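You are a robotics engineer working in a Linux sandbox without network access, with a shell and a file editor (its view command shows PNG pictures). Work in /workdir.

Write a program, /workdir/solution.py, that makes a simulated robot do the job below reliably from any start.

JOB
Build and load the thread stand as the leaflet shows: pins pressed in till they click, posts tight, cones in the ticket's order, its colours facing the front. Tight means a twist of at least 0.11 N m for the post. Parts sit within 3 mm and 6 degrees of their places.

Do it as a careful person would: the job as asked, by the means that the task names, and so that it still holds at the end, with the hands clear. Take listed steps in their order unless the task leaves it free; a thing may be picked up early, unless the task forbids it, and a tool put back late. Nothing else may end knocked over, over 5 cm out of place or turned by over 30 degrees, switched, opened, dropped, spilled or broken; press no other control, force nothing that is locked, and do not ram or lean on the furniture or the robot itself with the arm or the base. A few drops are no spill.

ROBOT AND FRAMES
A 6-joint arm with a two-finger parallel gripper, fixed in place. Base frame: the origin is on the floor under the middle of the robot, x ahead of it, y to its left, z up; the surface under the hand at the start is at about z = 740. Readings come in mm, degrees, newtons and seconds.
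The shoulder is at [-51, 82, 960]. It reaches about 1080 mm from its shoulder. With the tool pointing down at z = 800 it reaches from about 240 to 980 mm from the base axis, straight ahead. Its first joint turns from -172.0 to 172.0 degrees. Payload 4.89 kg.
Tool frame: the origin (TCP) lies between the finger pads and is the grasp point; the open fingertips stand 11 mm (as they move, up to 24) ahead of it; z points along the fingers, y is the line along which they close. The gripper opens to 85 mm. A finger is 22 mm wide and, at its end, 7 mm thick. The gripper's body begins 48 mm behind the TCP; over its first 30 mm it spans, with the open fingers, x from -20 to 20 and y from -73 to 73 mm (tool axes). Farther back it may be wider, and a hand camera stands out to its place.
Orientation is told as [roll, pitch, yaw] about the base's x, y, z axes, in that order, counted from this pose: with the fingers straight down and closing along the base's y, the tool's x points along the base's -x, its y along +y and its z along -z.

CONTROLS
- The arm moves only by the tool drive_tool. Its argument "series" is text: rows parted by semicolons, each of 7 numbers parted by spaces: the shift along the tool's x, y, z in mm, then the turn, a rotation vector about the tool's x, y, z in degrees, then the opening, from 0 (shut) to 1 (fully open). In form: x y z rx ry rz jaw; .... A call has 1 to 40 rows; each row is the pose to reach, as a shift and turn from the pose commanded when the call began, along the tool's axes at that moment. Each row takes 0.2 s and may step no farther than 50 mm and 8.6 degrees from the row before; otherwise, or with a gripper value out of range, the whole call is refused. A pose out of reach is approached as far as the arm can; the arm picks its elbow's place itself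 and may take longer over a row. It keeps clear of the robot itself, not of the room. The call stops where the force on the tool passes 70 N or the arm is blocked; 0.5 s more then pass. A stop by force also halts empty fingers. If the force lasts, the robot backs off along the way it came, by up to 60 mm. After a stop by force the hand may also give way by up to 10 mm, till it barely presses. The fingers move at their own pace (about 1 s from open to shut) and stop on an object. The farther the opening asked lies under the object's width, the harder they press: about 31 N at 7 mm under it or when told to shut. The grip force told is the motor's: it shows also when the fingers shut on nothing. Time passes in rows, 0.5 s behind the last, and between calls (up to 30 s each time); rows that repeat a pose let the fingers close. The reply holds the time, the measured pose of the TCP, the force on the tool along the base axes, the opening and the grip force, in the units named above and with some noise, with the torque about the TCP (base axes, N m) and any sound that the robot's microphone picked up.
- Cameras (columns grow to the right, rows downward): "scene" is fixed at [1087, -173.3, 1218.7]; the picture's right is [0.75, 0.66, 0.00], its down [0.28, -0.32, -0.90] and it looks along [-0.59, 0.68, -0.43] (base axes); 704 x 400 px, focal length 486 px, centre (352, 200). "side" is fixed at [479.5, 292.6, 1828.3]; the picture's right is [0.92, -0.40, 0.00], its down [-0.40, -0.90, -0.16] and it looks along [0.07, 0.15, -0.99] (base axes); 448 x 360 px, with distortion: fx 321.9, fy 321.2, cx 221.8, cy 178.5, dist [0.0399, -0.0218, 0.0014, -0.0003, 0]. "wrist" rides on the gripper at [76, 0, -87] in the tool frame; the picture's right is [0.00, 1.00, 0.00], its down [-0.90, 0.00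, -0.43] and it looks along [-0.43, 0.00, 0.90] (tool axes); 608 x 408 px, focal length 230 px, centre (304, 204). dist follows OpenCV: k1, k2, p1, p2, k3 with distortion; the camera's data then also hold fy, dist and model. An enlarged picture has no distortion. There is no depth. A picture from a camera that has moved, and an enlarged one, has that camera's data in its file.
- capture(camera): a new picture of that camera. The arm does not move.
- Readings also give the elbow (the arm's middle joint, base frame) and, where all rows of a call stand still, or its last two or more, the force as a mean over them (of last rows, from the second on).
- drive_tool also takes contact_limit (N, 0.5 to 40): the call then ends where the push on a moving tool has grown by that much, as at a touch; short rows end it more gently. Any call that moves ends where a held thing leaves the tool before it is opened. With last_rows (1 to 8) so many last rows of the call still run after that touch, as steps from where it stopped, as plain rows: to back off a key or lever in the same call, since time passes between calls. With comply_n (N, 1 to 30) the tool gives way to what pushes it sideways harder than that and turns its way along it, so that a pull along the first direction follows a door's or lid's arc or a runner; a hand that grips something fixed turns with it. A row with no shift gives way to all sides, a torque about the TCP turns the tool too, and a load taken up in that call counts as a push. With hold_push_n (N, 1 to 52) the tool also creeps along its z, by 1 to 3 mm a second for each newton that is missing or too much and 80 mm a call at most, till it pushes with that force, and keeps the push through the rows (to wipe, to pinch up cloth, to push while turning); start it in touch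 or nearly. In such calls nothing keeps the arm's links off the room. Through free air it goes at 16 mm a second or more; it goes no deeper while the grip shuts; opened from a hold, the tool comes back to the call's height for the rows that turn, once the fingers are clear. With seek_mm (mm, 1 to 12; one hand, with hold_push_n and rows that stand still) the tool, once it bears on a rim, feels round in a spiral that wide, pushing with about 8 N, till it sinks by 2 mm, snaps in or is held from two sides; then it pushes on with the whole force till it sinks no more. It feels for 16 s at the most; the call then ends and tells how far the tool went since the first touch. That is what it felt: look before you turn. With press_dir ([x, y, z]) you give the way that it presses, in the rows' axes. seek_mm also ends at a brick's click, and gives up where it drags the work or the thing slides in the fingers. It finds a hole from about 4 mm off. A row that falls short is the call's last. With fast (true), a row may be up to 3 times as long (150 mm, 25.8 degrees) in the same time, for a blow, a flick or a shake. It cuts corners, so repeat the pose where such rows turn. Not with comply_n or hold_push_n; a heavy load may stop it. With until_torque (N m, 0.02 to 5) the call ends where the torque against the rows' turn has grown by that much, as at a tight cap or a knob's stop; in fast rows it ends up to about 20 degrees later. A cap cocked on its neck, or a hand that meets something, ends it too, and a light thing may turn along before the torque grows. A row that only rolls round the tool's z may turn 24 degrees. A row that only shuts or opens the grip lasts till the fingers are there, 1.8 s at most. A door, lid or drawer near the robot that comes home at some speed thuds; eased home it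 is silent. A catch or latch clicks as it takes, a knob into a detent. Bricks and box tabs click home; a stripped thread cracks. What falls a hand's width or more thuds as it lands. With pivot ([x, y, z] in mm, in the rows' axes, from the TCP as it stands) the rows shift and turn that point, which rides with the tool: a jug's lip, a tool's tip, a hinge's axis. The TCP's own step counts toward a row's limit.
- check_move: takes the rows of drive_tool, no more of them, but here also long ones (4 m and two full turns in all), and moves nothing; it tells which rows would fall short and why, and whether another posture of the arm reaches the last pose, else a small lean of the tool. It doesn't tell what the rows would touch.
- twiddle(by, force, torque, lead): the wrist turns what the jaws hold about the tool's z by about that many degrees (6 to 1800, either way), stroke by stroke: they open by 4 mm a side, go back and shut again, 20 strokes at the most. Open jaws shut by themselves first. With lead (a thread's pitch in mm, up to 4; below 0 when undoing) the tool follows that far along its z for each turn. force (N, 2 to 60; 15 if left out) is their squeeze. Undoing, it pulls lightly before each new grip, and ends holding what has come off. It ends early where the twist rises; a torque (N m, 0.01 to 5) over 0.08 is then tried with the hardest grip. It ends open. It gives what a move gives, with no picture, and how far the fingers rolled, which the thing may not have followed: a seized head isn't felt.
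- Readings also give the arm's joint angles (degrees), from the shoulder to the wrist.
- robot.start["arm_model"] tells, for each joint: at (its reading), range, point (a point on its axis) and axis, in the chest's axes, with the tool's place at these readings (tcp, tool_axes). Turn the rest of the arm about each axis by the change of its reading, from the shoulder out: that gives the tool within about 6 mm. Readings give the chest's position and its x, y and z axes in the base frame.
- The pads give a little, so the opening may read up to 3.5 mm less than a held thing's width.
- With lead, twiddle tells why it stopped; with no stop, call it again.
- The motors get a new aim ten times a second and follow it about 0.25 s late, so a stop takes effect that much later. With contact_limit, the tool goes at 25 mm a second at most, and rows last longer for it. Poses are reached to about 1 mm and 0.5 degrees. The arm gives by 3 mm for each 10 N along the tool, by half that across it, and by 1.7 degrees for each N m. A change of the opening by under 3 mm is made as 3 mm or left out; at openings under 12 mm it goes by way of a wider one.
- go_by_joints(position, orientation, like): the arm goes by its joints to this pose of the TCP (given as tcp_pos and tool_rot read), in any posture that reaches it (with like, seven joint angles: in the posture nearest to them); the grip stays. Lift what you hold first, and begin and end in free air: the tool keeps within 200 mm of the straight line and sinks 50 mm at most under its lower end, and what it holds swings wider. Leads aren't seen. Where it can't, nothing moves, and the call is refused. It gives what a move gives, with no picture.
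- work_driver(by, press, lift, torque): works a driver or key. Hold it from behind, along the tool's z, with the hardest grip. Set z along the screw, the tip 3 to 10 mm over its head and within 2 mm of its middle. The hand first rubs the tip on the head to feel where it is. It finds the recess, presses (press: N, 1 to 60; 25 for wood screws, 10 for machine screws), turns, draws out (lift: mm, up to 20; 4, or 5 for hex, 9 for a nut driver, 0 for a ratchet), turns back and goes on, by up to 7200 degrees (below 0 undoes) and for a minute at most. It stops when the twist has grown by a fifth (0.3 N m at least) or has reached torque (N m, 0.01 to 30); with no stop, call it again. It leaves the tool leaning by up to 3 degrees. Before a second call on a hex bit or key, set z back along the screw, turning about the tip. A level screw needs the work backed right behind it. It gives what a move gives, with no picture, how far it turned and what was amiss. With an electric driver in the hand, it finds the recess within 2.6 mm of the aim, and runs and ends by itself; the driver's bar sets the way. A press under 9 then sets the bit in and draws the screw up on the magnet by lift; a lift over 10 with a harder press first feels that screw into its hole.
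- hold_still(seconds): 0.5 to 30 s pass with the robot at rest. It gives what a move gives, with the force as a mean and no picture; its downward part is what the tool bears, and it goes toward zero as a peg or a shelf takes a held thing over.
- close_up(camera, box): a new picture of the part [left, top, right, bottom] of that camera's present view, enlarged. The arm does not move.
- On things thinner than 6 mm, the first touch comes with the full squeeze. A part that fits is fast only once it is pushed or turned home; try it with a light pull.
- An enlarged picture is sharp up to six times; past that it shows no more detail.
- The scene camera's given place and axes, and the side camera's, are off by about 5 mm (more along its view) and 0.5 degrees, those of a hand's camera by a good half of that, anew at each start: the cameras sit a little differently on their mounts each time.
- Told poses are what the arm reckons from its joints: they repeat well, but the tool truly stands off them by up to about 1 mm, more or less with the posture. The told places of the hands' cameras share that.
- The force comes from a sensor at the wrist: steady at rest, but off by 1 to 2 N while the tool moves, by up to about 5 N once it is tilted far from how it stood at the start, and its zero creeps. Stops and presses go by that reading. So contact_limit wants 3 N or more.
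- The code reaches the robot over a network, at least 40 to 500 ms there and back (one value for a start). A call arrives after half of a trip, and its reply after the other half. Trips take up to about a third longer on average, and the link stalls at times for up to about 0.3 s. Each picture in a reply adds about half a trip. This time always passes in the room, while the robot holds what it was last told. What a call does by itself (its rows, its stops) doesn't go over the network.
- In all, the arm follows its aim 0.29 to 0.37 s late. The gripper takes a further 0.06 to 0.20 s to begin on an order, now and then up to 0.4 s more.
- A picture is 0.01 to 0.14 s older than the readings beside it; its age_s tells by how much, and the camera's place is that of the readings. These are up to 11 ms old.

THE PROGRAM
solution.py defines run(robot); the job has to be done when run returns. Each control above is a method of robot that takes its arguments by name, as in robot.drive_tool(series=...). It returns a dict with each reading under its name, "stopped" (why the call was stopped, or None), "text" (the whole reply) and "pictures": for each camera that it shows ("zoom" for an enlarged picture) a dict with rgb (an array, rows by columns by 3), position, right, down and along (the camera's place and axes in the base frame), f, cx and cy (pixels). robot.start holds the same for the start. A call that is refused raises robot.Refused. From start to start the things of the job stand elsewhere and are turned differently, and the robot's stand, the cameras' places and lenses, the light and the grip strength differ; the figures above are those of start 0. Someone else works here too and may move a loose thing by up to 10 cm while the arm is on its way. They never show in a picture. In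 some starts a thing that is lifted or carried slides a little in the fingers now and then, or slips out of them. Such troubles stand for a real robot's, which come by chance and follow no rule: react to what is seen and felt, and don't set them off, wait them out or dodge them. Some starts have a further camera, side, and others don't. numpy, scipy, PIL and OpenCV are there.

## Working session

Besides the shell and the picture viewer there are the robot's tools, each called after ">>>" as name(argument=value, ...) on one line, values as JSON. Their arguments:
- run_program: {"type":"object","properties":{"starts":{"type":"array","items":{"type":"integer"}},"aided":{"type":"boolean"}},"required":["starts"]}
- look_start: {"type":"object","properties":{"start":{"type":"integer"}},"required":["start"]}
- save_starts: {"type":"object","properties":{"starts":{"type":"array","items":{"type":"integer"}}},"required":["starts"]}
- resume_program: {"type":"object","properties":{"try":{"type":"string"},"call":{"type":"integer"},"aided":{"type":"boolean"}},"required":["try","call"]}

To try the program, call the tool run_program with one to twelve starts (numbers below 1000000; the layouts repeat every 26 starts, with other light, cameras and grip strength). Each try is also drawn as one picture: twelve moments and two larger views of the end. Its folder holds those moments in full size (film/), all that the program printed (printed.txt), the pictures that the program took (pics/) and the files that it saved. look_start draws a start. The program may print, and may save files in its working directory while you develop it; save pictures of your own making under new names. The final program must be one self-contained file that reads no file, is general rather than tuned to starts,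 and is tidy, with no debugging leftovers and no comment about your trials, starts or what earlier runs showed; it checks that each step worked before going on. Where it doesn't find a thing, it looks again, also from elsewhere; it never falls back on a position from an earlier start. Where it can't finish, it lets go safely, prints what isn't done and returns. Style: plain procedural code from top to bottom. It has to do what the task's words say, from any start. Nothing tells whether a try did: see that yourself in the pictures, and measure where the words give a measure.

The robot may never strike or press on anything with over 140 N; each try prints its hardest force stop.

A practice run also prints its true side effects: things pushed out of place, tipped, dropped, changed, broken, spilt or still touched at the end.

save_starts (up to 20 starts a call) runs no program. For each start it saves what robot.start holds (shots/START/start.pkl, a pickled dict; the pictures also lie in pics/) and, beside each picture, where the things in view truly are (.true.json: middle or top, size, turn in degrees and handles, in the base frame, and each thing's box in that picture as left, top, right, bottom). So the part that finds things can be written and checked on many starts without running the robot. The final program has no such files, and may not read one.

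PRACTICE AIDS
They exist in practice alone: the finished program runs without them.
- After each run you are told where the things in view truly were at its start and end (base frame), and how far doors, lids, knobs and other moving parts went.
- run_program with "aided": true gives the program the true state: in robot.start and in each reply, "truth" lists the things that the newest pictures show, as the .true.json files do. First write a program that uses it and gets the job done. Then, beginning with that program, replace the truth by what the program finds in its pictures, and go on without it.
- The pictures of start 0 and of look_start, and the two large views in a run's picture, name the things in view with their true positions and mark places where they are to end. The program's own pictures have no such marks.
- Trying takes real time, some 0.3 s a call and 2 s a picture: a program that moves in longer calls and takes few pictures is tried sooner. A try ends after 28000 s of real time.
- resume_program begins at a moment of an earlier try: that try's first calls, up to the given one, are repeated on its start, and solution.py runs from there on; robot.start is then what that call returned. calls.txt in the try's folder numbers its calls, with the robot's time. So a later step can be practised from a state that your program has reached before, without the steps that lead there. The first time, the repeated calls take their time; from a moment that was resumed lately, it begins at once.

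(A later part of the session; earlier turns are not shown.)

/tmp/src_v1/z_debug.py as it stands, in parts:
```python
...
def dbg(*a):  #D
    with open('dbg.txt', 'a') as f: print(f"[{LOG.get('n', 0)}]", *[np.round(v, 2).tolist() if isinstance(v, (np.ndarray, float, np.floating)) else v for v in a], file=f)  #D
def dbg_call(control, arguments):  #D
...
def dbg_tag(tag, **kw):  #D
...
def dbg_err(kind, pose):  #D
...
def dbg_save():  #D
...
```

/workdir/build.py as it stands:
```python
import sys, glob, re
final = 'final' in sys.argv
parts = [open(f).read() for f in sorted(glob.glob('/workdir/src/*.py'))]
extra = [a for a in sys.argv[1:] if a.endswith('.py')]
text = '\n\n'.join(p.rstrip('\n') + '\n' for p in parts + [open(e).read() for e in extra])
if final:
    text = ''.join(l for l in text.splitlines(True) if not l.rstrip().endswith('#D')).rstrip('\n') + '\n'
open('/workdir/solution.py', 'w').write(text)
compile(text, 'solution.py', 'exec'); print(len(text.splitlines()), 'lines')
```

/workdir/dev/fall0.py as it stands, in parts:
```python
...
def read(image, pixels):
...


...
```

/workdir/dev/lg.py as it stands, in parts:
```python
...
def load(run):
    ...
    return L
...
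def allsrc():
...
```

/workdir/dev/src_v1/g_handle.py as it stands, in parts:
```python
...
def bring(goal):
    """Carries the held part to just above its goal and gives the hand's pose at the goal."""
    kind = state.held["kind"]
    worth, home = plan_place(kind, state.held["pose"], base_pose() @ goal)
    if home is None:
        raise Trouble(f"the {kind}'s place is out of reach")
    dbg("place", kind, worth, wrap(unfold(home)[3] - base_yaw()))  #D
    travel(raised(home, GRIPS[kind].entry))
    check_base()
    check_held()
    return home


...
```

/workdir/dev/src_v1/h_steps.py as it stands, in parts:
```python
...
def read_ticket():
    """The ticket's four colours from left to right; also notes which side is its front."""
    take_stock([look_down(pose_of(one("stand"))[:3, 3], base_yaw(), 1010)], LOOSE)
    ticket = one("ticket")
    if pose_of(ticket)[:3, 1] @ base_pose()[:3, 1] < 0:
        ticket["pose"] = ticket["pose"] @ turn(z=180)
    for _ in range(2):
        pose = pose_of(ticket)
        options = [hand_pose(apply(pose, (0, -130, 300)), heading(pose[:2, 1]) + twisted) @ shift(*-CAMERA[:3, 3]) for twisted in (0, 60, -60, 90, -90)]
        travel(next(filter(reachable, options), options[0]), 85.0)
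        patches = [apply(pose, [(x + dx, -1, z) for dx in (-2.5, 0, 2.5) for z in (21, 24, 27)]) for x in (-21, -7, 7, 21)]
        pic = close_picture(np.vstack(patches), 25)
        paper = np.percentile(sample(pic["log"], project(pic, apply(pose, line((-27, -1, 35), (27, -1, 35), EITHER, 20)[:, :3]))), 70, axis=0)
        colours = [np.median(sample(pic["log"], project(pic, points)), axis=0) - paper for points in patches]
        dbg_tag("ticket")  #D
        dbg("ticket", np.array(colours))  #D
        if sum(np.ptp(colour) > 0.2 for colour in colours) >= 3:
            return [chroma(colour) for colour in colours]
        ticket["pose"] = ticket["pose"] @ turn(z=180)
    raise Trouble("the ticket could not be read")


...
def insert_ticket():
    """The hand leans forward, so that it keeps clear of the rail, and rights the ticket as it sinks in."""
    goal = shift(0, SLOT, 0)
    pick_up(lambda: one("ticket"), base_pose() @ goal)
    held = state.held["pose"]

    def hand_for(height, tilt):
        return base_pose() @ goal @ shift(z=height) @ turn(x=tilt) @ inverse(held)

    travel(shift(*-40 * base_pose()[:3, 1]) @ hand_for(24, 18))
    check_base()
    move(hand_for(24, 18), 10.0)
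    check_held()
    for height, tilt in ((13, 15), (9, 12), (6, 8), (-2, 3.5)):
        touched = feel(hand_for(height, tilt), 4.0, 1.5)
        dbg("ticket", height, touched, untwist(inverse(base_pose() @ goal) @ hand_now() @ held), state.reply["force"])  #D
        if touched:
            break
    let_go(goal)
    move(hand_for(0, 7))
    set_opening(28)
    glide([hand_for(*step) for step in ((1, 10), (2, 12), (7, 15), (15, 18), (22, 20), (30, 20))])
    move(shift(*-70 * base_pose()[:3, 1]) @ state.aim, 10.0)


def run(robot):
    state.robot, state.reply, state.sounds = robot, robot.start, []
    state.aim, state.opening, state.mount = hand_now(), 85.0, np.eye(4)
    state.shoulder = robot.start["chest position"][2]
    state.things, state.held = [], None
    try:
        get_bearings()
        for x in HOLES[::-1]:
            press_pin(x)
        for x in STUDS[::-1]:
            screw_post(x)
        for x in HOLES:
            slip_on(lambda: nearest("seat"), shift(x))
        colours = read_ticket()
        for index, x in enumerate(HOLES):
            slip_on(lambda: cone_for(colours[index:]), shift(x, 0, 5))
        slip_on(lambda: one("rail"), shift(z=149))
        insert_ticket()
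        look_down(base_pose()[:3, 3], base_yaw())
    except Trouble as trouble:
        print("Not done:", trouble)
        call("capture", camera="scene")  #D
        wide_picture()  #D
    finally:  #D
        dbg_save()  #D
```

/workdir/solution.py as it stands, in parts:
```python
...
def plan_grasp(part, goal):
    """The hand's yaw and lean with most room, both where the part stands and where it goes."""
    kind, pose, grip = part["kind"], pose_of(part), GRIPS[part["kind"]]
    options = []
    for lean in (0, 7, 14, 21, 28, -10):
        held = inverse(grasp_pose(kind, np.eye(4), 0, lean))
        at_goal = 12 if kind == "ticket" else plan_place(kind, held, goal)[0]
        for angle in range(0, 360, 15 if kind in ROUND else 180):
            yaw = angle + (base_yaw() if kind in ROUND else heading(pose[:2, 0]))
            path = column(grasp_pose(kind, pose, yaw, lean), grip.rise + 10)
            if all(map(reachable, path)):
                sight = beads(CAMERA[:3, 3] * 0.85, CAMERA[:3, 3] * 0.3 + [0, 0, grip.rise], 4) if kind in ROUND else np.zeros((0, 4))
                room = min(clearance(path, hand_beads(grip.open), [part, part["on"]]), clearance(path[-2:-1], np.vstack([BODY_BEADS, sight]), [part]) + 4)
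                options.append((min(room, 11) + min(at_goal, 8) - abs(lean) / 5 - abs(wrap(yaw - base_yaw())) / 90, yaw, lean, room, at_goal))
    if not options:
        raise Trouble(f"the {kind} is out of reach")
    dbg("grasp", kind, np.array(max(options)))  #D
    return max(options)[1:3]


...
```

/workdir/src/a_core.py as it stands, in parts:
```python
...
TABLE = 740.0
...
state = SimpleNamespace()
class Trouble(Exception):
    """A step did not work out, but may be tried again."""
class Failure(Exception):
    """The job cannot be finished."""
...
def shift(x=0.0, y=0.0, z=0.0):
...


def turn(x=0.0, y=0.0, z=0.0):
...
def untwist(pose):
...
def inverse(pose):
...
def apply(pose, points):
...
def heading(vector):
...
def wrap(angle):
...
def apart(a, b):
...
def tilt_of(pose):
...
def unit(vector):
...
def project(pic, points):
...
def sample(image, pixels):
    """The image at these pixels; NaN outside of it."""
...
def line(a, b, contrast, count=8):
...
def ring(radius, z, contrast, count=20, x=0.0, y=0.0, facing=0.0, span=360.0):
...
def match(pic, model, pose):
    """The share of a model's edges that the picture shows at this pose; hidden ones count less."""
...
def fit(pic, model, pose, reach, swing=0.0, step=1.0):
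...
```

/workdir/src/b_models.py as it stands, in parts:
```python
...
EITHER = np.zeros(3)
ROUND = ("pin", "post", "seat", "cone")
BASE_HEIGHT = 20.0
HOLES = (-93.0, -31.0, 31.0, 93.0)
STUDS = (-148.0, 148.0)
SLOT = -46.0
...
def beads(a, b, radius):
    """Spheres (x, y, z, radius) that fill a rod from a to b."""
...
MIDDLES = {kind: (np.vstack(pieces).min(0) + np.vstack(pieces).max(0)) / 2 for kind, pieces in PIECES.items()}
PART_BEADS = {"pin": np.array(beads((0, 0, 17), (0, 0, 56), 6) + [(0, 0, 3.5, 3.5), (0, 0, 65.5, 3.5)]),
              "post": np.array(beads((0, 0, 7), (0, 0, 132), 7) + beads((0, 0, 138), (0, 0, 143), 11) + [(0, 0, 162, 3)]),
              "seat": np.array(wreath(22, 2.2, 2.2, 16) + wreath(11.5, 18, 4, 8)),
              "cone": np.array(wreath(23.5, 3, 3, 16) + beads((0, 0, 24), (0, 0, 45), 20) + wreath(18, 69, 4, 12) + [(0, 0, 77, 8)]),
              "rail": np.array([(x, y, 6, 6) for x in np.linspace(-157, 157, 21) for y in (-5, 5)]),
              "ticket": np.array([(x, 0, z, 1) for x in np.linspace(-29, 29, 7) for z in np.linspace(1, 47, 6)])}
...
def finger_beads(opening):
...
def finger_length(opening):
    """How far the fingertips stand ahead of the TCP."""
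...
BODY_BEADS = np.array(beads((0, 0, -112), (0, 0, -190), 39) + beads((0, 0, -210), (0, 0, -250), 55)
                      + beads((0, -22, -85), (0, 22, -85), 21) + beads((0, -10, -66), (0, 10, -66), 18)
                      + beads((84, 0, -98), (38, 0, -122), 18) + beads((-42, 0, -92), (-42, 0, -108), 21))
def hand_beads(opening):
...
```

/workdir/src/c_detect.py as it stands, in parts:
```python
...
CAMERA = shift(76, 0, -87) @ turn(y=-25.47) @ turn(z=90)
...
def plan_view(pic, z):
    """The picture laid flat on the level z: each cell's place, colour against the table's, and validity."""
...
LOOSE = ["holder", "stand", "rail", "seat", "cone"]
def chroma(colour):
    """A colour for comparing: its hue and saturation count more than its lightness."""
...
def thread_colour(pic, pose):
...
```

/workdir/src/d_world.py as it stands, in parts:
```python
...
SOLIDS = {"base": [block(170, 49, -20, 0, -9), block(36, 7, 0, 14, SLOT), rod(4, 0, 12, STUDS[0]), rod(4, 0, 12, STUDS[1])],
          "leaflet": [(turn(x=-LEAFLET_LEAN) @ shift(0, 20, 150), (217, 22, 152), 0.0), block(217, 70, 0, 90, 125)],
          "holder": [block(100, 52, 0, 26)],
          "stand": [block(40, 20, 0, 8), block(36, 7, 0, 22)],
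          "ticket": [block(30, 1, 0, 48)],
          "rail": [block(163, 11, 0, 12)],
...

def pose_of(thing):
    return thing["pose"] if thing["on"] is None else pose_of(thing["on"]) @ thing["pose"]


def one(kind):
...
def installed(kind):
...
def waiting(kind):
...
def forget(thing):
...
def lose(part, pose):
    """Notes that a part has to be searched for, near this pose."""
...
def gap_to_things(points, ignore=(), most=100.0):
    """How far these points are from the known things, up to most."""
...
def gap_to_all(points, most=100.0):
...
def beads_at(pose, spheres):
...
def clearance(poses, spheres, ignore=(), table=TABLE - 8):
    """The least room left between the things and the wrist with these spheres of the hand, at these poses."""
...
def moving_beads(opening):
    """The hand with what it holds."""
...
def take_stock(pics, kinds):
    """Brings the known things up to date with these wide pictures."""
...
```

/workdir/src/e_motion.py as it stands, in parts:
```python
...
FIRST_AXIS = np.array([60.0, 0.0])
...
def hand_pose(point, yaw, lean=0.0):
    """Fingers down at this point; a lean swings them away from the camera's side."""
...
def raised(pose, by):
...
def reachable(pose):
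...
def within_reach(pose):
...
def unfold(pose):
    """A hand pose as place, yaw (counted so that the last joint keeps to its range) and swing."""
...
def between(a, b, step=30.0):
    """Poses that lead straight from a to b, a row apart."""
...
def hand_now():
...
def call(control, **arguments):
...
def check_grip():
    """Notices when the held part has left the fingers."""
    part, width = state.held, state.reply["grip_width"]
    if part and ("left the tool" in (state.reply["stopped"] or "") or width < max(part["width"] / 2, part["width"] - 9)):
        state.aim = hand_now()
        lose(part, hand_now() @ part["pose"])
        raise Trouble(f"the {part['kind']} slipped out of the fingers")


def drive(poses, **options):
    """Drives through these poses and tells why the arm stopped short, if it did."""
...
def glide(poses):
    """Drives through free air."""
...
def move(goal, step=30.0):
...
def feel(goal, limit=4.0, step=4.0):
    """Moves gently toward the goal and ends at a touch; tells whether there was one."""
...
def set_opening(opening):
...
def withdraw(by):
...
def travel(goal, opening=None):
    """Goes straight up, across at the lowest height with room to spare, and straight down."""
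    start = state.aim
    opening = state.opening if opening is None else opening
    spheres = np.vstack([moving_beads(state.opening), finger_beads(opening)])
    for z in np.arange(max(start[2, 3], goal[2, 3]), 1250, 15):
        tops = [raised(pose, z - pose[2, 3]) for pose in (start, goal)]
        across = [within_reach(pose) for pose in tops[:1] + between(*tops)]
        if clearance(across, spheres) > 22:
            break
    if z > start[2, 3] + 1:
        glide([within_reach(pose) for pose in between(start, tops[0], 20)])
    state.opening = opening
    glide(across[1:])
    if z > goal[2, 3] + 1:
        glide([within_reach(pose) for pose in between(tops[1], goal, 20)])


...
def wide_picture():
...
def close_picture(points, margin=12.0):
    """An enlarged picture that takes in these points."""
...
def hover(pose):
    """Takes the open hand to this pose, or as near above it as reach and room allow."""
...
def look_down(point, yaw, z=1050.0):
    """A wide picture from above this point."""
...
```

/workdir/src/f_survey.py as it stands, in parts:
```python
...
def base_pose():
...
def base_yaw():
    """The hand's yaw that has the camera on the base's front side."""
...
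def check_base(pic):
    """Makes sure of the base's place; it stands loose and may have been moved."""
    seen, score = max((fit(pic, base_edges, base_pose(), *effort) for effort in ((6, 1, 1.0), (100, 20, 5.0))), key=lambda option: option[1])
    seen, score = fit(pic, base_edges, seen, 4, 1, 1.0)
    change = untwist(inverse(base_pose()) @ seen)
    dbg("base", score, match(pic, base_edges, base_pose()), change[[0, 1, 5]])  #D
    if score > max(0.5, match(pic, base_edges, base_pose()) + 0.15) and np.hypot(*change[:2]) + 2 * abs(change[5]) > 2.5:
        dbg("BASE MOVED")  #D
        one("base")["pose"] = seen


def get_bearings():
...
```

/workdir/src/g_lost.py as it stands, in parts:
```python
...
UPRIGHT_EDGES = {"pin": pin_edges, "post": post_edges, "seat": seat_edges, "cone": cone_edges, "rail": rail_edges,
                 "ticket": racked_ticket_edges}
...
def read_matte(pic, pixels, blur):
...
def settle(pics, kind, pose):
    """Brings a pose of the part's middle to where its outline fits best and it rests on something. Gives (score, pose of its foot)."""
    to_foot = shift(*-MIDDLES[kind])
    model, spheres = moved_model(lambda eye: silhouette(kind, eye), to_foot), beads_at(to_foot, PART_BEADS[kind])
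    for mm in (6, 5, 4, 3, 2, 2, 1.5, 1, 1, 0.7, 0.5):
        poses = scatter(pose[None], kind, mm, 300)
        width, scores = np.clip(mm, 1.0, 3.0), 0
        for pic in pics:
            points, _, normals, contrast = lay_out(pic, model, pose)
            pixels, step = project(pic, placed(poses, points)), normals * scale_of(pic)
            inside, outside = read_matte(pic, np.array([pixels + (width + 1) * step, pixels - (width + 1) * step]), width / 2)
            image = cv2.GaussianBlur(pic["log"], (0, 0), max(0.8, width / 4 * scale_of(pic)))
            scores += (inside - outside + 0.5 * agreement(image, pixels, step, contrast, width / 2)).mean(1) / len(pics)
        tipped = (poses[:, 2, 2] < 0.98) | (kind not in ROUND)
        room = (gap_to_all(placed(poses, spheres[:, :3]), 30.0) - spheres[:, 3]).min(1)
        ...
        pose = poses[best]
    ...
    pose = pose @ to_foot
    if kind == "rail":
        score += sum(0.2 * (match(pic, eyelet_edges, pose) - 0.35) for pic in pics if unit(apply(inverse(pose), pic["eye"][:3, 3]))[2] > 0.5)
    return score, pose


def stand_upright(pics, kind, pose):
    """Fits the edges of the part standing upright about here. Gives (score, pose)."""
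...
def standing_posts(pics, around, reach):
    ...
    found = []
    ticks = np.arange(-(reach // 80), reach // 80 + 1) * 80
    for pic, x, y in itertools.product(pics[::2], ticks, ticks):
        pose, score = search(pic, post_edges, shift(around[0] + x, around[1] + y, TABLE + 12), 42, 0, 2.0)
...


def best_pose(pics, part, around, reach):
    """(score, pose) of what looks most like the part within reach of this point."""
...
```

```bash
cd /workdir && python3 - <<'E'
p='src/g_lost.py'; s=open(p).read()
s=s.replace('''        score += sum(0.2 * (match(pic, eyelet_edges, pose) - 0.35) for pic in pics if unit(apply(inverse(pose), pic["eye"][:3, 3]))[2] > 0.5)
''','''        eyelets = apply(pose, np.vstack([ring(4, 12.5, EITHER, 8, x)[:, :3] for x in HOLES]))
        score += sum(0.2 * (0.6 - read_matte(pic, project(pic, eyelets), 0.5).mean())
                     for pic in pics if unit(apply(inverse(pose), pic["eye"][:3, 3]))[2] > 0.5)
''')
s=s.replace("itertools.product(pics[::2], ticks, ticks)","itertools.product(pics, ticks, ticks)")
s+='''

def views(point, size):
    """Close pictures of what lies within size of this point, from four sides."""
    pics = []
    for u, v in ((0, -190), (190, -30), (0, 70), (-190, -30)):
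        eye = point + base_pose()[:3, :3] @ (u, v, 0)
        hover(hand_pose((*eye[:2], 1000), base_yaw()) @ shift(x=-CAMERA[0, 3]))
        pics.append(close_picture(point, size))
    return pics


def confirm(part, point):
    """The part's pose, if it lies about this point."""
    kind = part["kind"]
    size = MIDDLES[kind].max() + (185 if kind == "rail" else 35)
    pics = views(point, size)
    score, pose = best_pose(pics, part, point, size)
    dbg_tag("confirm", kind=kind, part=part, where=point, size=size)  #D
    if score < 0.52:
        return None
    if tilt_of(pose) < 12 and kind != "ticket":
        upright_score, upright = stand_upright(pics, kind, pose)
        dbg("upright", upright_score, upright[2, 3], dbg_err(kind, upright))  #D
        if upright_score > 0.55:
            return upright
    return pose


def find_lost():
    """Searches for the lost part, first round where it was last, then all over the bench."""
    part = state.lost
    kind, last = part["kind"], np.r_[apply(part["pose"], MIDDLES[part["kind"]])[:2], TABLE + 25]
    pics = [look_down(point, base_yaw()) for point in (last, base_pose()[:3, 3])]
    check_base(pics[1])
    take_stock(pics, [other for other in LOOSE if other != kind])
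    farther = [apply(base_pose(), (u, v, 0)) for u in (-440, -220, 0, 200, 400) for v in (-140, 90)]
    for point in [last] + sorted(farther, key=lambda point: np.linalg.norm(point - last)):
        score, pose = best_pose(views(point, 170), part, point, 170)
        dbg_tag("search", kind=kind, part=part, where=point, size=170)  #D
        pose = confirm(part, apply(pose, MIDDLES[kind])) if score > 0.35 else None
        if pose is not None:
            state.things.append(dict(part, pose=pose))
            state.lost = None
            return state.things[-1]
    raise Failure(f"the {kind} that fell was not found")
'''
open(p,'w').write(s)

p='src/e_motion.py'; s=open(p).read()
s=s.replace('''    part, width = state.held, state.reply["grip_width"]
    if part and ("left the tool" in (state.reply["stopped"] or "") or width < max(part["width"] / 2, part["width"] - 9)):
''','''    part = state.held
    if part and ("left the tool" in (state.reply["stopped"] or "") or state.reply["grip_width"] < state.opening + 0.9):
''')
open(p,'w').write(s)

p='src/f_survey.py'; s=open(p).read()
s=s.replace('''    """Makes sure of the base's place; it stands loose and may have been moved."""''','''    """Makes sure of the base's place, for it stands loose. Tells whether it has been moved."""''')
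s=s.replace('''    if score > max(0.5, match(pic, base_edges, base_pose()) + 0.15) and np.hypot(*change[:2]) + 2 * abs(change[5]) > 2.5:
        dbg("BASE MOVED")  #D
        one("base")["pose"] = seen
''','''    moved = score > max(0.5, match(pic, base_edges, base_pose()) + 0.15) and np.hypot(*change[:2]) + 2 * abs(change[5]) > 2.5
    if moved:
        dbg("BASE MOVED")  #D
        one("base")["pose"] = seen
    return moved
''')
open(p,'w').write(s)
E
cat > src/h_handle.py <<'E'
# ---------------------------------------------------------------- taking a part that stands upright

# height: where on the part the pads pinch it; depth: how far ahead of the TCP that is;
# width: how wide it is there; open, loose: openings to approach it and to let it go;
# rise: from the grip up to free air; entry: from its place up to free air; match: least match from close by.
GRIPS = {kind: SimpleNamespace(**dict(zip("height depth width open loose rise entry match".split(), values))) for kind, values in {
    "pin": (42, 5, 12, 34, 28, 52, 40, 0.65),
    "post": (140, 4, 21.7, 44, 38, 55, 55, 0.45),
    "seat": (11.5, 18, 24.6, 46, 34, 40, 64, 0.55),
    "cone": (50, 14, 39.2, 60, 48, 50, 62, 0.5),
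    "rail": (6, 20, 22, 40, 34, 40, 30, 0.25),
    "ticket": (35, 15, 2, 22, 14, 40, 20, 0.45)}.items()}


def column(pose, rise):
    return [raised(pose, by) for by in np.linspace(0, rise, 2 + int(rise / 15))]


def best_of(options):
    """The worth and the rest of the best of these (worth, ...); chance decides between near equals."""
    return max(options, key=lambda option: option[0] + state.dice.normal(0, 0.1 + 0.3 * state.setbacks), default=(-np.inf, None))


def plan_place(kind, held, goal):
    """(worth, hand pose) of the best way to hold the part, gripped like this, at its goal."""
    options = []
    for angle in range(0, 360, 15 if kind in ROUND else 180):
        pose = goal @ turn(z=angle) @ inverse(held)
        path = column(pose, GRIPS[kind].entry)
        if all(map(reachable, path)):
            room = clearance(path, hand_beads(GRIPS[kind].loose))
            options.append((min(room, 12) - abs(wrap(unfold(pose)[3] - base_yaw())) / 60, pose))
    return best_of(options)


def grasp_pose(kind, pose, yaw, lean):
    return hand_pose(apply(pose, (0, 0, GRIPS[kind].height)), yaw, lean) @ shift(z=-GRIPS[kind].depth)


def plan_grasp(part, goal):
    """The hand's yaw and lean with most room, both where the part stands and where it goes; None if it has none."""
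    kind, pose, grip = part["kind"], pose_of(part), GRIPS[part["kind"]]
    sight = beads(CAMERA[:3, 3] * 0.85, CAMERA[:3, 3] * 0.3 + [0, 0, grip.rise], 4) if kind in ROUND else np.zeros((0, 4))
    options = []
    for lean in (0, 7, 14, 21, 28, -10):
        at_goal = 12 if kind == "ticket" else plan_place(kind, inverse(grasp_pose(kind, np.eye(4), 0, lean)), goal)[0]
        for angle in range(0, 360, 15 if kind in ROUND else 180):
            yaw = angle + (base_yaw() if kind in ROUND else heading(pose[:2, 0]))
            path = column(grasp_pose(kind, pose, yaw, lean), grip.rise + 10)
            room = clearance(path, hand_beads(grip.open), [part, part["on"]], under=path[0]) if all(map(reachable, path)) else -1
            if room > 0:
                room = min(room, clearance(path[-2:-1], np.vstack([BODY_BEADS, sight]), [part]) + 4)
                options.append((min(room, 11) + min(at_goal, 8) - abs(lean) / 5 - abs(wrap(yaw - base_yaw())) / 90, (yaw, lean)))
    dbg("grasp", kind, *best_of(options))  #D
    return best_of(options)[1]


def locate(part):
    """Measures an upright part from close by."""
    kind, pose = part["kind"], pose_of(part)
    if kind == "rail":
        pic = wide_picture()
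    else:
        pic = close_picture(apply(pose, UPRIGHT_EDGES[kind](apply(inverse(pose), hand_now()[:3, 3]))[:, :3]))
    seen, score = fit(pic, UPRIGHT_EDGES[kind], pose, 5, 0 if kind in ROUND else 2, 0.7)
    dbg_tag("locate", kind=kind, est=seen, guess=pose)  #D
    dbg("locate", kind, score, seen[:2, 3] - pose[:2, 3], dbg_err(kind, seen))  #D
    if score < GRIPS[kind].match:
        miss(part, f"the {kind} is not where it was seen")
    return seen


def miss(part, why):
    """After a first miss the bench is looked over again; after more, the part is searched for."""
    if state.setbacks:
        lose(part, pose_of(part))
    raise Trouble(why)


def pinch(part, pose, grasp, width, rise):
    """Comes down on the part that stands at this pose, shuts the fingers and lifts it."""
    kind, opening = part["kind"], state.opening
    if feel(grasp, 5.0) and hand_now()[2, 3] > grasp[2, 3] + 2.5:
        withdraw(rise)
        miss(part, f"the fingers met something on the way to the {kind}")
    held = inverse(hand_now()) @ pose
    held[1, 3] -= (inverse(grasp) @ hand_now())[1, 3] * -1
    set_opening(max(0.0, width - 14))
    dbg("width", state.reply["grip_width"], state.reply["grasp_force"], state.reply["force"])  #D
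    if abs(state.reply["grip_width"] - width) > min(3.5, width / 2):
        set_opening(opening)
        withdraw(rise)
        miss(part, f"the fingers did not close on the {kind}")
    forget(part)
    state.held = dict(part, on=None, pose=held)
    move(raised(state.aim, rise), 10.0)


def take_upright(part, yaw, lean):
    kind, grip, pose = part["kind"], GRIPS[part["kind"]], pose_of(part)
    travel(raised(grasp_pose(kind, pose, yaw, lean), grip.rise), grip.open)
    seen = locate(part)
    grasp = grasp_pose(kind, seen, yaw + wrap(heading(seen[:2, 0]) - heading(pose[:2, 0])), lean)
    move(raised(grasp, grip.rise - 5))
    pinch(part, seen, grasp, grip.width, grip.rise)


# ---------------------------------------------------------------- taking a fallen part and standing it up

# Where a round part may be pinched across its axis, best first: height and width.
WAISTS = {"pin": [(35, 12), (46, 12), (23, 12)], "post": [(86, 14), (108, 14), (62, 14), (140, 22)],
          "seat": [(12, 25), (2.5, 44)], "cone": [(38, 40), (57, 38)]}
# From which tilt a part comes upright by itself when it is let go.
RIGHTING = {"pin": 3, "post": 3, "seat": 45, "cone": 12, "rail": 50, "ticket": 0}
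MOST_SWING = 55.0


def pinches(kind, pose):
    """The ways to pinch a part that lies like this: (point, closing direction, width, drawback)."""
    if kind == "rail":
        ways = [((x, 0, 6), axis, width, abs(x) / 40) for x in (0, -45, 45, -100, 100, -145, 145) for axis, width in (((0, 1, 0), 22), ((0, 0, 1), 12))]
    elif kind == "ticket":
        ways = [((x, 0, z), (0, 1, 0), 2, 0) for x, z in ((0, 35), (0, 13), (-18, 24), (18, 24))]
    else:
        level = heading(pose[2, :2]) + 90
        ways = [((0, 0, z), turn(z=level + spin)[:3, 0], width, rank) for rank, (z, width) in enumerate(WAISTS[kind]) for spin in range(0, 180, 15)]
        ways += [(MIDDLES[kind], (0, 0, 1), 69, 1)] * (kind == "pin")
    return [(apply(pose, point), side * pose[:3, :3] @ axis, width, drawback)
            for point, axis, width, drawback in ways for side in (1, -1) if abs(pose[2, :3] @ axis) < 0.55]


def swing_to_stand(held):
    """How far from the vertical the hand is when the part, held like this, is upright."""
    return 180 - tilt_of(held)


def plan_rescue(part):
    """(hand pose, width, opening) of the best grip on a fallen part: one with room, and if possible one that can stand it up."""
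    kind, pose = part["kind"], pose_of(part)
    options = []
    for (point, closing, width, drawback), lean in itertools.product(pinches(kind, pose), (0, 20, -20, 35, -35, 45, -45)):
        across = unit(np.cross(closing, (0, 0, -1)))
        hand = shift(*point)
        hand[:3, :3] = np.column_stack([across, closing, np.cross(across, closing)])
        opening, tip = min(85, width + 16), finger_length(width) - 3.7
        shut, spread = finger_beads(width), hand_beads(opening)
        for weakness, (x, z) in enumerate(((0, tip - 9), (0, tip - 1), (7.3, tip), (-7.3, tip))):
            grasp = hand @ turn(y=lean) @ shift(-x, 0, -z)
            room = clearance([grasp], shut, [part], TABLE) if reachable(grasp) and reachable(raised(grasp, 90)) else -1
            room = min(room, clearance(column(grasp, 90), spread, (), TABLE)) if room > 0 else room
            if room > 0:
                tilt_left = max(0, swing_to_stand(inverse(grasp) @ pose) - MOST_SWING)
                ease = 3 * min(room, 2) + 0.4 * min(clearance(column(raised(grasp, 8), 80), spread, [part], TABLE), 10)
                gain = 6 if tilt_left <= RIGHTING[kind] else -tilt_left / 20
                options.append((ease + gain - drawback - min(weakness, 2) / 2 - abs(lean) / 50 - 6 * abs(closing[2]), (grasp, width, opening)))
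    return best_of(options)[1]


def lie_flat(kind, pose):
    """A pin's pose set level on what it lies on, if it does lie level; else None."""
    if kind != "pin" or abs(tilt_of(pose) - 90) > 10:
        return None
    middle = apply(pose, MIDDLES[kind])
    flat = shift(*middle) @ turn(z=heading(pose[:2, 2])) @ turn(y=90) @ shift(*-MIDDLES[kind])
    gaps = gap_to_all(apply(flat, [(0, 0, 20), (0, 0, 50)]) - [0, 0, 5]) - 1
    return raised(flat, -gaps.mean()) if np.abs(gaps).max() < 3 and np.ptp(gaps) < 0.5 else None


def shove(part):
    """Pushes a part that the fingers cannot get round to where there is more room."""
    spheres = beads_at(pose_of(part), PART_BEADS[part["kind"]])
    options = []
    for angle, length in itertools.product(range(0, 360, 10), (40, 80, 130)):
        way = turn(z=angle + heading(pose_of(part)[:2, 2 if part["kind"] in ROUND else 0]))[:3, 0]
        gaps = gap_to_things(spheres[:, :3] + [0, 0, 4] + np.outer(np.linspace(10, length, 6), way)[:, None], [part], 30.0) - spheres[:, 3]
        rear = spheres[np.argmin(spheres[:, :3] @ way - spheres[:, 3])]
        for aside in (0, 7, -7) if gaps.min() > -2 and on_bench(spheres[:, :3].mean(0) + length * way) > -20 else ():
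            start = hand_pose(rear[:3] - way * (rear[3] + 13), heading(way) + 90) @ shift(aside, 0, 2.5 - finger_length(0))
            path = column(start, 60) + between(start, shift(*way * (length + 6)) @ start, 15)
            room = clearance(path, hand_beads(0), [part], TABLE)
            if room > 0 and all(map(reachable, path)):
                options.append((gaps[-1].mean() + min(room, 3) - length / 60, (start, path[-1])))
    if not options:
        raise Failure(f"the fallen {part['kind']} lies where the fingers cannot get at it")
    start, end = best_of(options)[1]
    dbg("shove", start[:3, 3], end[:3, 3])  #D
    travel(raised(start, 60), 0.0)
    lose(part, pose_of(part))
    if not feel(start, 5.0):
        feel(end, 8.0)
    withdraw(30)


def take_fallen(part):
    """Tells whether the part is then held so that it can go straight to its place."""
    flat = lie_flat(part["kind"], pose_of(part))
    if flat is not None:
        part["pose"] = flat
    plan = plan_rescue(part)
    if plan is None:
        shove(part)
        return False
    grasp, width, opening = plan
    dbg("rescue", part["kind"], flat is not None, tilt_of(pose_of(part)), "swing", 180 - tilt_of(grasp), swing_to_stand(inverse(grasp) @ pose_of(part)), width, (inverse(grasp) @ pose_of(part))[:3, 3])  #D
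    travel(raised(grasp, 50), opening)
    pinch(part, pose_of(part), grasp, width, 50)
    return flat is not None and swing_to_stand(state.held["pose"]) < MOST_SWING + 3


def on_bench(point):
    """How far this point lies within the area over which the job's things were spread."""
    return cv2.pointPolygonTest(state.bench, (float(point[0]), float(point[1])), True)


def free_spots(size):
    """Places on the table with this much room round them, or nearly; near ones first."""
    spots = [apply(base_pose(), (u, v, 8 - BASE_HEIGHT)) for u in range(-550, 450, 20) for v in range(-250, 250, 20)]
    spots = np.array([spot for spot in spots if on_bench(spot) > 30])
    worth = gap_to_things(spots, most=size) - np.linalg.norm(spots - state.aim[:3, 3], axis=1) / 25
    chosen = []
    for spot in spots[np.argsort(-worth)]:
        if len(chosen) < 14 and all(np.linalg.norm(spot - other) > 45 for other in chosen):
            chosen.append(spot)
    return chosen


def set_down():
    """Stands the held part on a free spot, or lays it there to be taken anew from its top end."""
    part = state.held
    kind, held = part["kind"], part["pose"]
    swing = swing_to_stand(held)
    axis = np.cross(held[:3, 2], (0, 0, -1))
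    if swing > 150:
        axis = np.copysign((1, 0, 0) if kind == "rail" else (0, 1, 0), axis)
    lay = kind == "pin" or (kind in ("post", "cone") and swing - MOST_SWING > RIGHTING[kind])
    swing = np.clip(swing - 90 * lay, -MOST_SWING, 70 if kind == "rail" and swing > 150 else MOST_SWING)
    opening = min(85, state.reply["grip_width"] + 22)
    body, hand = beads_at(held, PART_BEADS[kind]), hand_beads(opening)
    options = []
    for spot, yaw in itertools.product(free_spots(90.0), range(0, 360, 20)):
        pose = hand_pose((0, 0, 0), yaw) @ turn(*swing * unit(axis))
        spheres = beads_at(pose, np.vstack([body, hand]))
        pose = shift(*(spot - apply(pose @ held, MIDDLES[kind]))[:2], TABLE - (spheres[:, 2] - spheres[:, 3]).min()) @ pose
        retakes = [hand_pose(spot + [0, 0, 35], heading(-side * (pose @ held)[:2, 2]), side * 45) for side in (1, -1)] if lay else [pose]
        retakes = list(filter(reachable, retakes))
        if retakes and all(map(reachable, column(pose, 60))):
            room = min(clearance(column(pose, 60) + retakes[:1], hand, table=0), 25) + min(clearance([pose], body, table=0), 45)
            options.append((room + min(0, *(on_bench(bead) for bead in apply(pose, body[[0, -1], :3]))), pose))
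    worth, pose = best_of(options)
    if pose is None:
        raise Failure(f"there is no room to set the {kind} down")
    dbg("set down", kind, lay, swing, worth, tilt_of(pose @ held), apply(inverse(base_pose()), pose[:3, 3]))  #D
    travel(raised(pose, 45))
    feel(raised(pose, -10), 4.0, 3.0)
    dbg("touch", hand_now()[2, 3] - pose[2, 3])  #D
    lose(part, hand_now() @ held)
    set_opening(opening)
    withdraw(30)
E
cat > src/i_steps.py <<'E'
# ---------------------------------------------------------------- putting a part in its place

def bring(goal):
    """Carries the held part to just above its goal and gives the hand's pose at the goal."""
    kind = state.held["kind"]
    for _ in range(3):
        worth, home = plan_place(kind, state.held["pose"], base_pose() @ goal)
        if worth < -3:
            raise Trouble(f"the hand has no room at the {kind}'s place")
        dbg("place", kind, worth, wrap(unfold(home)[3] - base_yaw()))  #D
        travel(raised(home, GRIPS[kind].entry))
        if not check_base(wide_picture()):
            return home
    raise Trouble("the base does not stay in its place")


def height_over(pose):
    return hand_now()[2, 3] - pose[2, 3]


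def let_go(goal):
    part, state.held = state.held, None
    state.things.append(dict(part, on=one("base"), pose=goal))
    set_opening(GRIPS[part["kind"]].loose)
    state.aim = hand_now()


def placed_part(kind, goal):
    return next((part for part in installed(kind) if apart(part["pose"], goal) < 1), None)


def reject(kind, goal, why):
    """Gives up a part as placed, so that it is looked for and taken again."""
    withdraw(45)
    lose(placed_part(kind, goal), base_pose() @ goal)
    raise Trouble(why)


def pat(kind, goal):
    """Lays the fingertips on a placed part's top. Gives the hand's pose for a part that is fully home."""
    opening = 15.0 if kind == "seat" else 0.0
    top = apply(base_pose() @ goal, (0, 0, SOLID_HEIGHTS[kind] + finger_length(opening) - 1))
    options = [hand_pose(top, base_yaw() + angle) for angle in range(0, 360, 30)]
    _, home = best_of([(min(clearance(column(pose, 60), hand_beads(opening), [placed_part(kind, goal)]), 12) - abs(wrap(unfold(pose)[3] - base_yaw())) / 60, pose)
                       for pose in options if reachable(pose)] or [(0, options[0])])
    travel(raised(home, 62 if kind in ("seat", "cone") else 25), opening)
    if not feel(raised(home, -5), 4.0, 2.0):
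        reject(kind, goal, f"the {kind} is not in its place")
    dbg("pat", kind, height_over(home))  #D
    return home


def put_pin(goal):
    """Tells whether the pin clicked."""
    home = bring(goal)
    hole = base_pose() @ goal @ shift(z=12)
    seen, score = fit(close_picture(hole[:3, 3], 20), hole_edges, hole, 4, 0, 0.6)
    dbg("hole", score, (inverse(hole) @ seen)[:2, 3])  #D
    if score > 0.7:
        home = seen @ inverse(hole) @ home
    move(raised(home, 36))
    state.sounds = []
    feel(raised(home, -4), 8.0, 2.0)
    dbg("touch", height_over(home), untwist(inverse(home) @ hand_now())[:2])  #D
    if swing_to_stand(state.held["pose"]) < 30:
        drive([state.aim] * 12, hold_push_n=26, press_dir=list(-state.aim[2, :3]))
        dbg("pushed", height_over(home), state.reply["force"], state.sounds)  #D
    let_go(goal)
    withdraw(55)
    return clicked()


def clicked():
    return any("snap" in sound or "click" in sound for sound in state.sounds)


def press_pin(kind, goal):
    """Presses a pin home by its top."""
    home = pat(kind, goal)
    if height_over(home) > 10.8:
        reject(kind, goal, "the pin is not in its hole")
    state.sounds = []
    for force in (25.0, 40.0):
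        if not clicked():
            feel(raised(home, -16), force, 1.0)
            dbg("pressed", height_over(home), state.reply["force"], state.sounds)  #D
    if not clicked() and height_over(home) > 1.5:
        reject(kind, goal, "the pin did not go home")
    withdraw(30)


def put_post(goal):
    """Stands the post on its stud, where the thread begins."""
    home = bring(raised(goal, 5))
    feel(raised(home, -6), 4.0, 2.0)
    dbg("touch", height_over(home), untwist(inverse(home) @ hand_now())[:2])  #D
    if height_over(home) < -3:
        raise Trouble("the post missed its stud")
    let_go(goal)
    return False


def screw_post(kind, goal):
    grasp = grasp_pose(kind, base_pose() @ raised(goal, 5), base_yaw(), 0)
    if apart(state.aim, grasp) > 15:
        travel(raised(grasp, GRIPS[kind].rise), GRIPS[kind].open)
    feel(grasp, 5.0)
    set_opening(0.0)
    if abs(state.reply["grip_width"] - GRIPS[kind].width) > 3.5:
        set_opening(GRIPS[kind].open)
        reject(kind, goal, "the post does not stand on its stud")
    for _ in range(3):
        tight = "torque asked" in (call("twiddle", by=1800, lead=1.25, torque=0.2)["stopped"] or "")
        dbg("screwed", state.reply["text"].splitlines()[-3:])  #D
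        if tight:
            break
    state.aim = hand_now()
    set_opening(GRIPS[kind].loose)
    if not tight:
        reject(kind, goal, "the post did not take its thread")
    withdraw(55)
    if abs(height_over(pat(kind, goal))) > 2.5:
        raise Failure("a post is tight, but not fully down")
    withdraw(25)


def slip_on(goal):
    """Lowers a seat, a cone or the rail over what holds it. Tells whether it was felt to arrive."""
    kind = state.held["kind"]
    home = bring(goal)
    feel(raised(home, -4), 4.0, 3.0)
    height = height_over(home)
    dbg("touch", height, untwist(inverse(home) @ hand_now())[:2], state.reply["force"])  #D
    if height > (12 if kind == "rail" else 35):
        raise Trouble(f"the {kind} met something on its way down")
    let_go(goal)
    withdraw(50)
    return abs(height) < 2


def check_home(kind, goal):
    home = pat(kind, goal)
    if height_over(home) > 2:
        feel(raised(home, -8), 15.0, 1.0)
    if abs(height_over(home)) > 2.5:
        reject(kind, goal, f"the {kind} is not fully home")
    withdraw(45)


def put_ticket(goal):
    """The hand leans forward, so that it keeps clear of the rail, and rights the ticket as it sinks in."""
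    def hand_for(height, tilt, along=0.0, back=0.0):
        return base_pose() @ goal @ shift(0, back, height) @ turn(x=tilt) @ shift(z=along) @ inverse(state.held["pose"])

    travel(hand_for(14, 18, 32, -35))
    check_base(wide_picture())
    move(hand_for(14, 18, 32, -4.5), 10.0)
    feel(hand_for(14, 18, -4, -4.5), 3.5, 2.0)
    slid = (inverse(hand_for(14, 18, 0, -4.5) @ state.held["pose"]) @ hand_now() @ state.held["pose"])[2, 3]
    dbg("ticket slid", slid)  #D
    if slid > 1.5:
        state.held["pose"] = state.held["pose"] @ shift(z=-slid)
    move(hand_for(14, 18, 6, -4.5), 5.0)
    move(hand_for(19, 17), 5.0)
    for height, tilt in ((13, 15), (9, 12), (6, 8), (-2, 3.5)):
        touched = feel(hand_for(height, tilt), 4.0, 1.5)
        dbg("ticket", height, touched, untwist(inverse(base_pose() @ goal) @ hand_now() @ state.held["pose"]), state.reply["force"])  #D
        if touched:
            break
    if (inverse(base_pose() @ goal) @ hand_now() @ state.held["pose"])[2, 3] > 8:
        raise Trouble("the ticket missed its slot")
    ways_out = [hand_for(*step) for step in ((0, 7), (1, 10), (2, 12), (7, 15), (15, 18), (22, 20), (30, 20))]
    let_go(goal)
    move(ways_out[0])
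    set_opening(28)
    glide(ways_out[1:])
    move(shift(*-70 * base_pose()[:3, 1]) @ state.aim, 10.0)
    return False


def ticket_colours(pose):
    """The four colours, from left to right, on the front of a ticket that stands at this pose; None if it shows none."""
    options = [hand_pose(apply(pose, (0, -130, 300)), heading(pose[:2, 1]) + twisted) @ shift(*-CAMERA[:3, 3]) for twisted in (0, 60, -60, 90, -90)]
    hover(next(filter(reachable, options), options[0]))
    patches = [apply(pose, [(x + dx, -1, z) for dx in (-2.5, 0, 2.5) for z in (21, 24, 27)]) for x in (-21, -7, 7, 21)]
    pic = close_picture(np.vstack(patches), 25)
    paper = np.percentile(sample(pic["log"], project(pic, apply(pose, line((-27, -1, 35), (27, -1, 35), EITHER, 20)[:, :3]))), 70, axis=0)
    colours = [np.median(sample(pic["log"], project(pic, points)), axis=0) - paper for points in patches]
    dbg_tag("ticket")  #D
    dbg("ticket", np.array(colours, float))  #D
    return [chroma(colour) for colour in colours] if sum(np.ptp(colour) > 0.2 for colour in colours) >= 3 else None


def pair_up(wanted, seen):
    """For each wanted colour, the index of the seen colour that goes with it."""
    return list(linear_sum_assignment([[((a - b) ** 2).sum() for b in seen] for a in wanted])[1])


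def check_ticket(kind, goal):
    colours = ticket_colours(base_pose() @ goal)
    if colours is None or pair_up(state.order, colours) != [0, 1, 2, 3]:
        reject(kind, goal, "the ticket does not show its colours in the slot")


# ---------------------------------------------------------------- the leaflet's steps

# kind: how it is put in its place, and how it is made sure of if that did not show
METHODS = {"pin": (put_pin, press_pin), "post": (put_post, screw_post), "seat": (slip_on, check_home),
           "cone": (slip_on, check_home), "rail": (slip_on, check_home), "ticket": (put_ticket, check_ticket)}


def read_ticket():
    """The ticket's four colours from left to right; also notes which side is its front."""
    ticket = one("ticket")
    if pose_of(ticket)[:3, 1] @ base_pose()[:3, 1] < 0:
        ticket["pose"] = ticket["pose"] @ turn(z=180)
    for attempt in range(6):
        take_stock([look_down(pose_of(ticket)[:3, 3], base_yaw() + 15 * attempt, 1010)], LOOSE)
        colours = ticket_colours(pose_of(ticket))
        if colours is not None:
            return colours
        ticket["pose"] = ticket["pose"] @ turn(z=180)
    raise Failure("the ticket could not be read")


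def next_part(kind):
    """The nearest waiting part; of the cones, the one with the ticket's next colour."""
    parts = waiting(kind)
    if not parts:
        raise Failure(f"no {kind} is left")
    if kind == "cone":
        cones = installed(kind) + parts
        wanted = state.order[len(installed(kind)):]
        offset = np.mean([cone["colour"] for cone in cones], axis=0) - np.mean(state.order, axis=0)
        dbg("cones", np.array([[np.linalg.norm(cone["colour"] - colour - offset) for cone in parts] for colour in wanted], float)[0])  #D
        return parts[pair_up(wanted + offset, [cone["colour"] for cone in parts])[0]]
    return min(parts, key=lambda part: np.hypot(*(pose_of(part)[:2, 3] - FIRST_AXIS)))


def fetch(kind, goal):
    """Takes the next part, or the lost one. Tells whether it is then ready for its place, or in it already."""
    if state.lost:
        part = find_lost()
        offset = inverse(base_pose() @ goal) @ part["pose"]
        if np.hypot(*offset[:2, 3]) < 3 and -3 < offset[2, 3] < 8.5 and tilt_of(offset) < 3:
            part.update(on=one("base"), pose=goal)
            return True
    else:
        twisted = state.dice.uniform(-40, 40) if state.setbacks else 0
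        take_stock([look_down(pose_of(next_part(kind))[:3, 3], base_yaw() + twisted, 1010)], LOOSE)
        part = next_part(kind)
    plan = plan_grasp(part, base_pose() @ goal) if tilt_of(pose_of(part)) < 0.1 else None
    if plan is None:
        return take_fallen(part)
    take_upright(part, *plan)
    return True


def fit_part(kind, goal):
    """Gets one part from the bench into its place, and tries anew after a setback."""
    put, make_sure = METHODS[kind]
    state.setbacks = 0
    for _ in range(12):
        try:
            if state.held:
                set_down()
            if placed_part(kind, goal) or fetch(kind, goal):
                if not (state.held and put(goal)):
                    make_sure(kind, goal)
                return
        except Trouble as trouble:
            print("Trying again:", trouble)
            dbg("TROUBLE", trouble)  #D
            state.setbacks += 1
    raise Failure(f"the {kind} could not be put in its place")


def check_cones():
    pic = look_down(base_pose()[:3, 3], base_yaw())
    plan_view(pic, TABLE)
    fits = [fit(pic, cone_edges, pose_of(cone), 3) for cone in installed("cone")]
    dbg("check cones", np.array([score for _, score in fits], float), pair_up(state.order, [thread_colour(pic, pose) for pose, _ in fits]))  #D
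    if min(score for _, score in fits) < 0.4 or pair_up(state.order, [thread_colour(pic, pose) for pose, _ in fits]) != [0, 1, 2, 3]:
        raise Failure("the cones do not stand in the ticket's order")


def stand_clear():
    """Sets down what the hand still holds and raises it."""
    try:
        if state.held:
            set_down()
        travel(within_reach(raised(state.aim, max(0.0, 1080 - state.aim[2, 3]))), 85.0)
    except (Trouble, Failure) as trouble:
        print("The hand could not be cleared:", trouble)


def run(robot):
    state.robot, state.reply, state.sounds = robot, robot.start, []
    state.aim, state.opening, state.mount = hand_now(), 85.0, np.eye(4)
    state.shoulder = robot.start["chest position"][2]
    state.things, state.held, state.lost = [], None, None
    state.dice, state.setbacks = np.random.default_rng(0), 0
    steps = [("pin", [shift(x, 0, -12) for x in HOLES[::-1]]), ("post", [shift(x) for x in STUDS[::-1]]),
             ("seat", [shift(x) for x in HOLES]), ("cone", [shift(x, 0, 5) for x in HOLES]),
             ("rail", [shift(z=149)]), ("ticket", [shift(y=SLOT)])]
    try:
        get_bearings()
        while steps:
            kind, goals = steps[0]
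            if kind == "cone":
                state.order = read_ticket()
            for goal in goals:
                fit_part(kind, goal)
            if kind == "cone":
                check_cones()
            steps.pop(0)
        print("Done.")
    except (Trouble, Failure) as trouble:
        print(f"Not done: {', '.join(kind + 's' * (len(goals) > 1) for kind, goals in steps)} ({trouble}).")
        dbg("FAILED", trouble)  #D
    finally:  #D
        dbg_save()  #D
    stand_clear()
E
```

```text
(no output)
```

```bash
cd /workdir && python3 - <<'E'
def sub(p,*pairs):
    s=open(p).read()
    for a,b in pairs:
        assert a in s,(p,a)
        s=s.replace(a,b)
    open(p,'w').write(s)
sub('src/h_handle.py',
 (', [part, part["on"]], under=path[0])',', [part, part["on"]])'),
 ('held[1, 3] -= (inverse(grasp) @ hand_now())[1, 3] * -1','held[1, 3] += (inverse(grasp) @ hand_now())[1, 3]'),
 ('set_opening(max(0.0, width - 14))','set_opening(0.0)'),
 ('for weakness, (x, z) in enumerate(((0, tip - 9), (0, tip - 1), (7.3, tip), (-7.3, tip))):\n            grasp = hand @ turn(y=lean) @ shift(-x, 0, -z)',
  'for x, z, weakness in PAD_POINTS:\n            grasp = hand @ turn(y=lean) @ shift(-x, 0, z - finger_length(width))'),
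 ('opening, tip = min(85, width + 16), finger_length(width) - 3.7','opening = min(85, width + 16)'),
 ('min(weakness, 2) / 2','weakness'),
 ('MOST_SWING = 55.0\n','''# Where on the pads that may be: across, back from the tips, and how weak a hold it is.
PAD_POINTS = ((0, 13, 0), (4.5, 6.5, 0.4), (-4.5, 6.5, 0.4), (0, 3.7, 0.6), (7.3, 3.7, 1), (-7.3, 3.7, 1))
MOST_SWING = 55.0
'''),
 ('all(map(reachable, column(pose, 60)))','all(map(reachable, column(pose, 110)))'),
)
sub('src/e_motion.py',
 ('state.reply["grip_width"] < state.opening + 0.9','state.reply["grip_width"] < 0.9'),
 ('moving_beads(state.opening)','moving_beads(state.reply["grip_width"])'))
sub('src/i_steps.py',
 ('SOLID_HEIGHTS[kind]','height_of(kind)'),
 ('''base_pose() @ raised(goal, 5), base_yaw(), 0)
    if apart(state.aim, grasp) > 15:''','''base_pose() @ raised(goal, 5), unfold(state.aim)[3], 0)
    if height_over(grasp) > 40:'''),
 ('''        cones = installed(kind) + parts
        wanted = state.order[len(installed(kind)):]
        offset = np.mean([cone["colour"] for cone in cones], axis=0) - np.mean(state.order, axis=0)
        dbg("cones", np.array([[np.linalg.norm(cone["colour"] - colour - offset) for cone in parts] for colour in wanted], float)[0])  #D
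        return parts[pair_up(wanted + offset, [cone["colour"] for cone in parts])[0]]
''','''        offset = np.mean([cone["colour"] for cone in installed(kind) + parts], axis=0) - np.mean(state.order, axis=0)  #D
        dbg("cones", np.array([np.linalg.norm(cone["colour"] - state.order[4 - len(parts)] - offset) for cone in parts], float))  #D
        return parts[pair_up(state.order[-len(parts):], [cone["colour"] for cone in parts])[0]]
'''))
sub('src/d_world.py',
 ('def pose_of(thing):','''def height_of(kind):
    return max(place[2, 3] + half[2] for place, half, _ in SOLIDS[kind])


def pose_of(thing):'''))
sub('src/z_debug.py',
 ("""return f"err{np.round(mid - t['centre'], 1).tolist()} tilt {np.degrees(np.arccos(min(1, pose[2, 2]))):.1f}/{t['tilt']}\"""","""return f"e{np.round(mid - t['centre'], 1).tolist()}t{tilt_of(pose):.0f}/{t['tilt']}\""""),
 ("[np.round(v, 2).tolist() if","[np.round(np.array(v, float), 2).tolist() if"))
E
cat > dev/x/drops.py <<'E'
import random
FORCE = dict(at=None, todo={})
_drive, _pinch, _fit_part, _run = drive, pinch, fit_part, run
def drive(poses, **options):
    if state.held is not None and FORCE['at'] is not None:
        if FORCE['at'] < len(poses) or options:
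            k = 0 if options else FORCE['at']; FORCE['at'] = None
            ps = [state.aim] * 3 if options else poses[:k + 3][:40]
            wide = min(85, state.reply['grip_width'] + 25)
            rows = [np.r_[untwist(inverse(state.aim) @ p), (0 if i < k else wide) / 85] for i, p in enumerate(ps)]
            call("drive_tool", series="; ".join(" ".join(f"{v:.3f}" for v in row) for row in rows))
            dbg('FORCED DROP', state.held['kind'], hand_now()[:3, 3])
            state.opening = wide
            state.reply['stopped'] = 'the held thing left the tool'
            check_grip()
        FORCE['at'] -= len(poses)
    return _drive(poses, **options)
def pinch(*a):
    _pinch(*a)
    if FORCE.pop('armed', None):
        FORCE['at'] = random.randint(2, 26)
def fit_part(kind, goal):
    FORCE['armed'] = random.random() < CHANCE.get(kind, 0)
    dbg('=====', kind, goal[0, 3])
    _fit_part(kind, goal)
CHANCE = dict(pin=.75, post=1, seat=.4, cone=.5, rail=1)
def run(robot):
    random.seed(int(robot.start['tcp_pos'][0] * 10) + int(robot.start['pictures']['wrist']['rgb'].sum()))
    _run(robot)
E
python3 build.py && python3 -m pyflakes solution.py 2>/dev/null | head; python3 - <<'E'
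import sys,time; sys.path.insert(0,'/workdir/dev')
from lg import *
g=allsrc(); st=g['state']; g['dbg']=lambda *a:print(*a); globals().update({k:v for k,v in g.items() if not k.startswith('__')})
L=load('016_start26'); e=[e for e in L['pics'] if e.get('tag')=='zoom'][0]
st.things=[dict(kind=k,on=None,pose=P) for k,P,o in e['things']]; st.dice=np.random.default_rng(0); st.setbacks=0
st.bench=cv2.convexHull(np.array([pose_of(t)[:2,3] for t in st.things],np.float32))
B=base_pose()
for kind,P in (('pin',B@shift(-60,-110,-14)@turn(z=30)@turn(y=90)),('pin',B@shift(-100,-64.2,-14)@turn(y=90)),('post',B@shift(-160,-110,-13)@turn(z=10)@turn(y=88.3)),('cone',B@shift(-60,-110,3.5)@turn(z=130)@turn(y=95)),('seat',B@shift(-60,-110,2)@turn(y=180)),('rail',B@shift(0,-70,-20))):
    part=dict(kind=kind,on=None,pose=P); st.things.append(part); t0=time.time(); r=plan_rescue(part)
    print(kind,round(time.time()-t0,1),r and (round(180-tilt_of(r[0])),round(swing_to_stand(inverse(r[0])@P)),r[1],np.round((inverse(r[0])@P@shift(*MIDDLES[kind]))[:3,3],1)),lie_flat(kind,P) is not None)
    forget(part)
E
```

```text
1800 lines
pin 2.8 (35, 55, 12, array([-16.7,   0. ,  14.9])) True
pin 2.6 (0, 90, 69, array([-7.3,  0. , 13.8])) True
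post 5.3 (35, 53, 14, array([-4.5,  0. , 23.6])) False
cone 2.6 (38, 60, 40, array([-5.4, -0. , 16.4])) False
seat 6.9 (45, 135, 44, array([ 6. , -0. , 15.8])) False
rail 1.2 None False
```

```bash
cd /workdir && wc -l src/*.py && python3 build.py dev/x/drops.py
```

```text
  225 src/a_core.py
  159 src/b_models.py
  154 src/c_detect.py
  129 src/d_world.py
  182 src/e_motion.py
  107 src/f_survey.py
  217 src/g_lost.py
  260 src/h_handle.py
  321 src/i_steps.py
   28 src/z_debug.py
 1782 total
1831 lines
```

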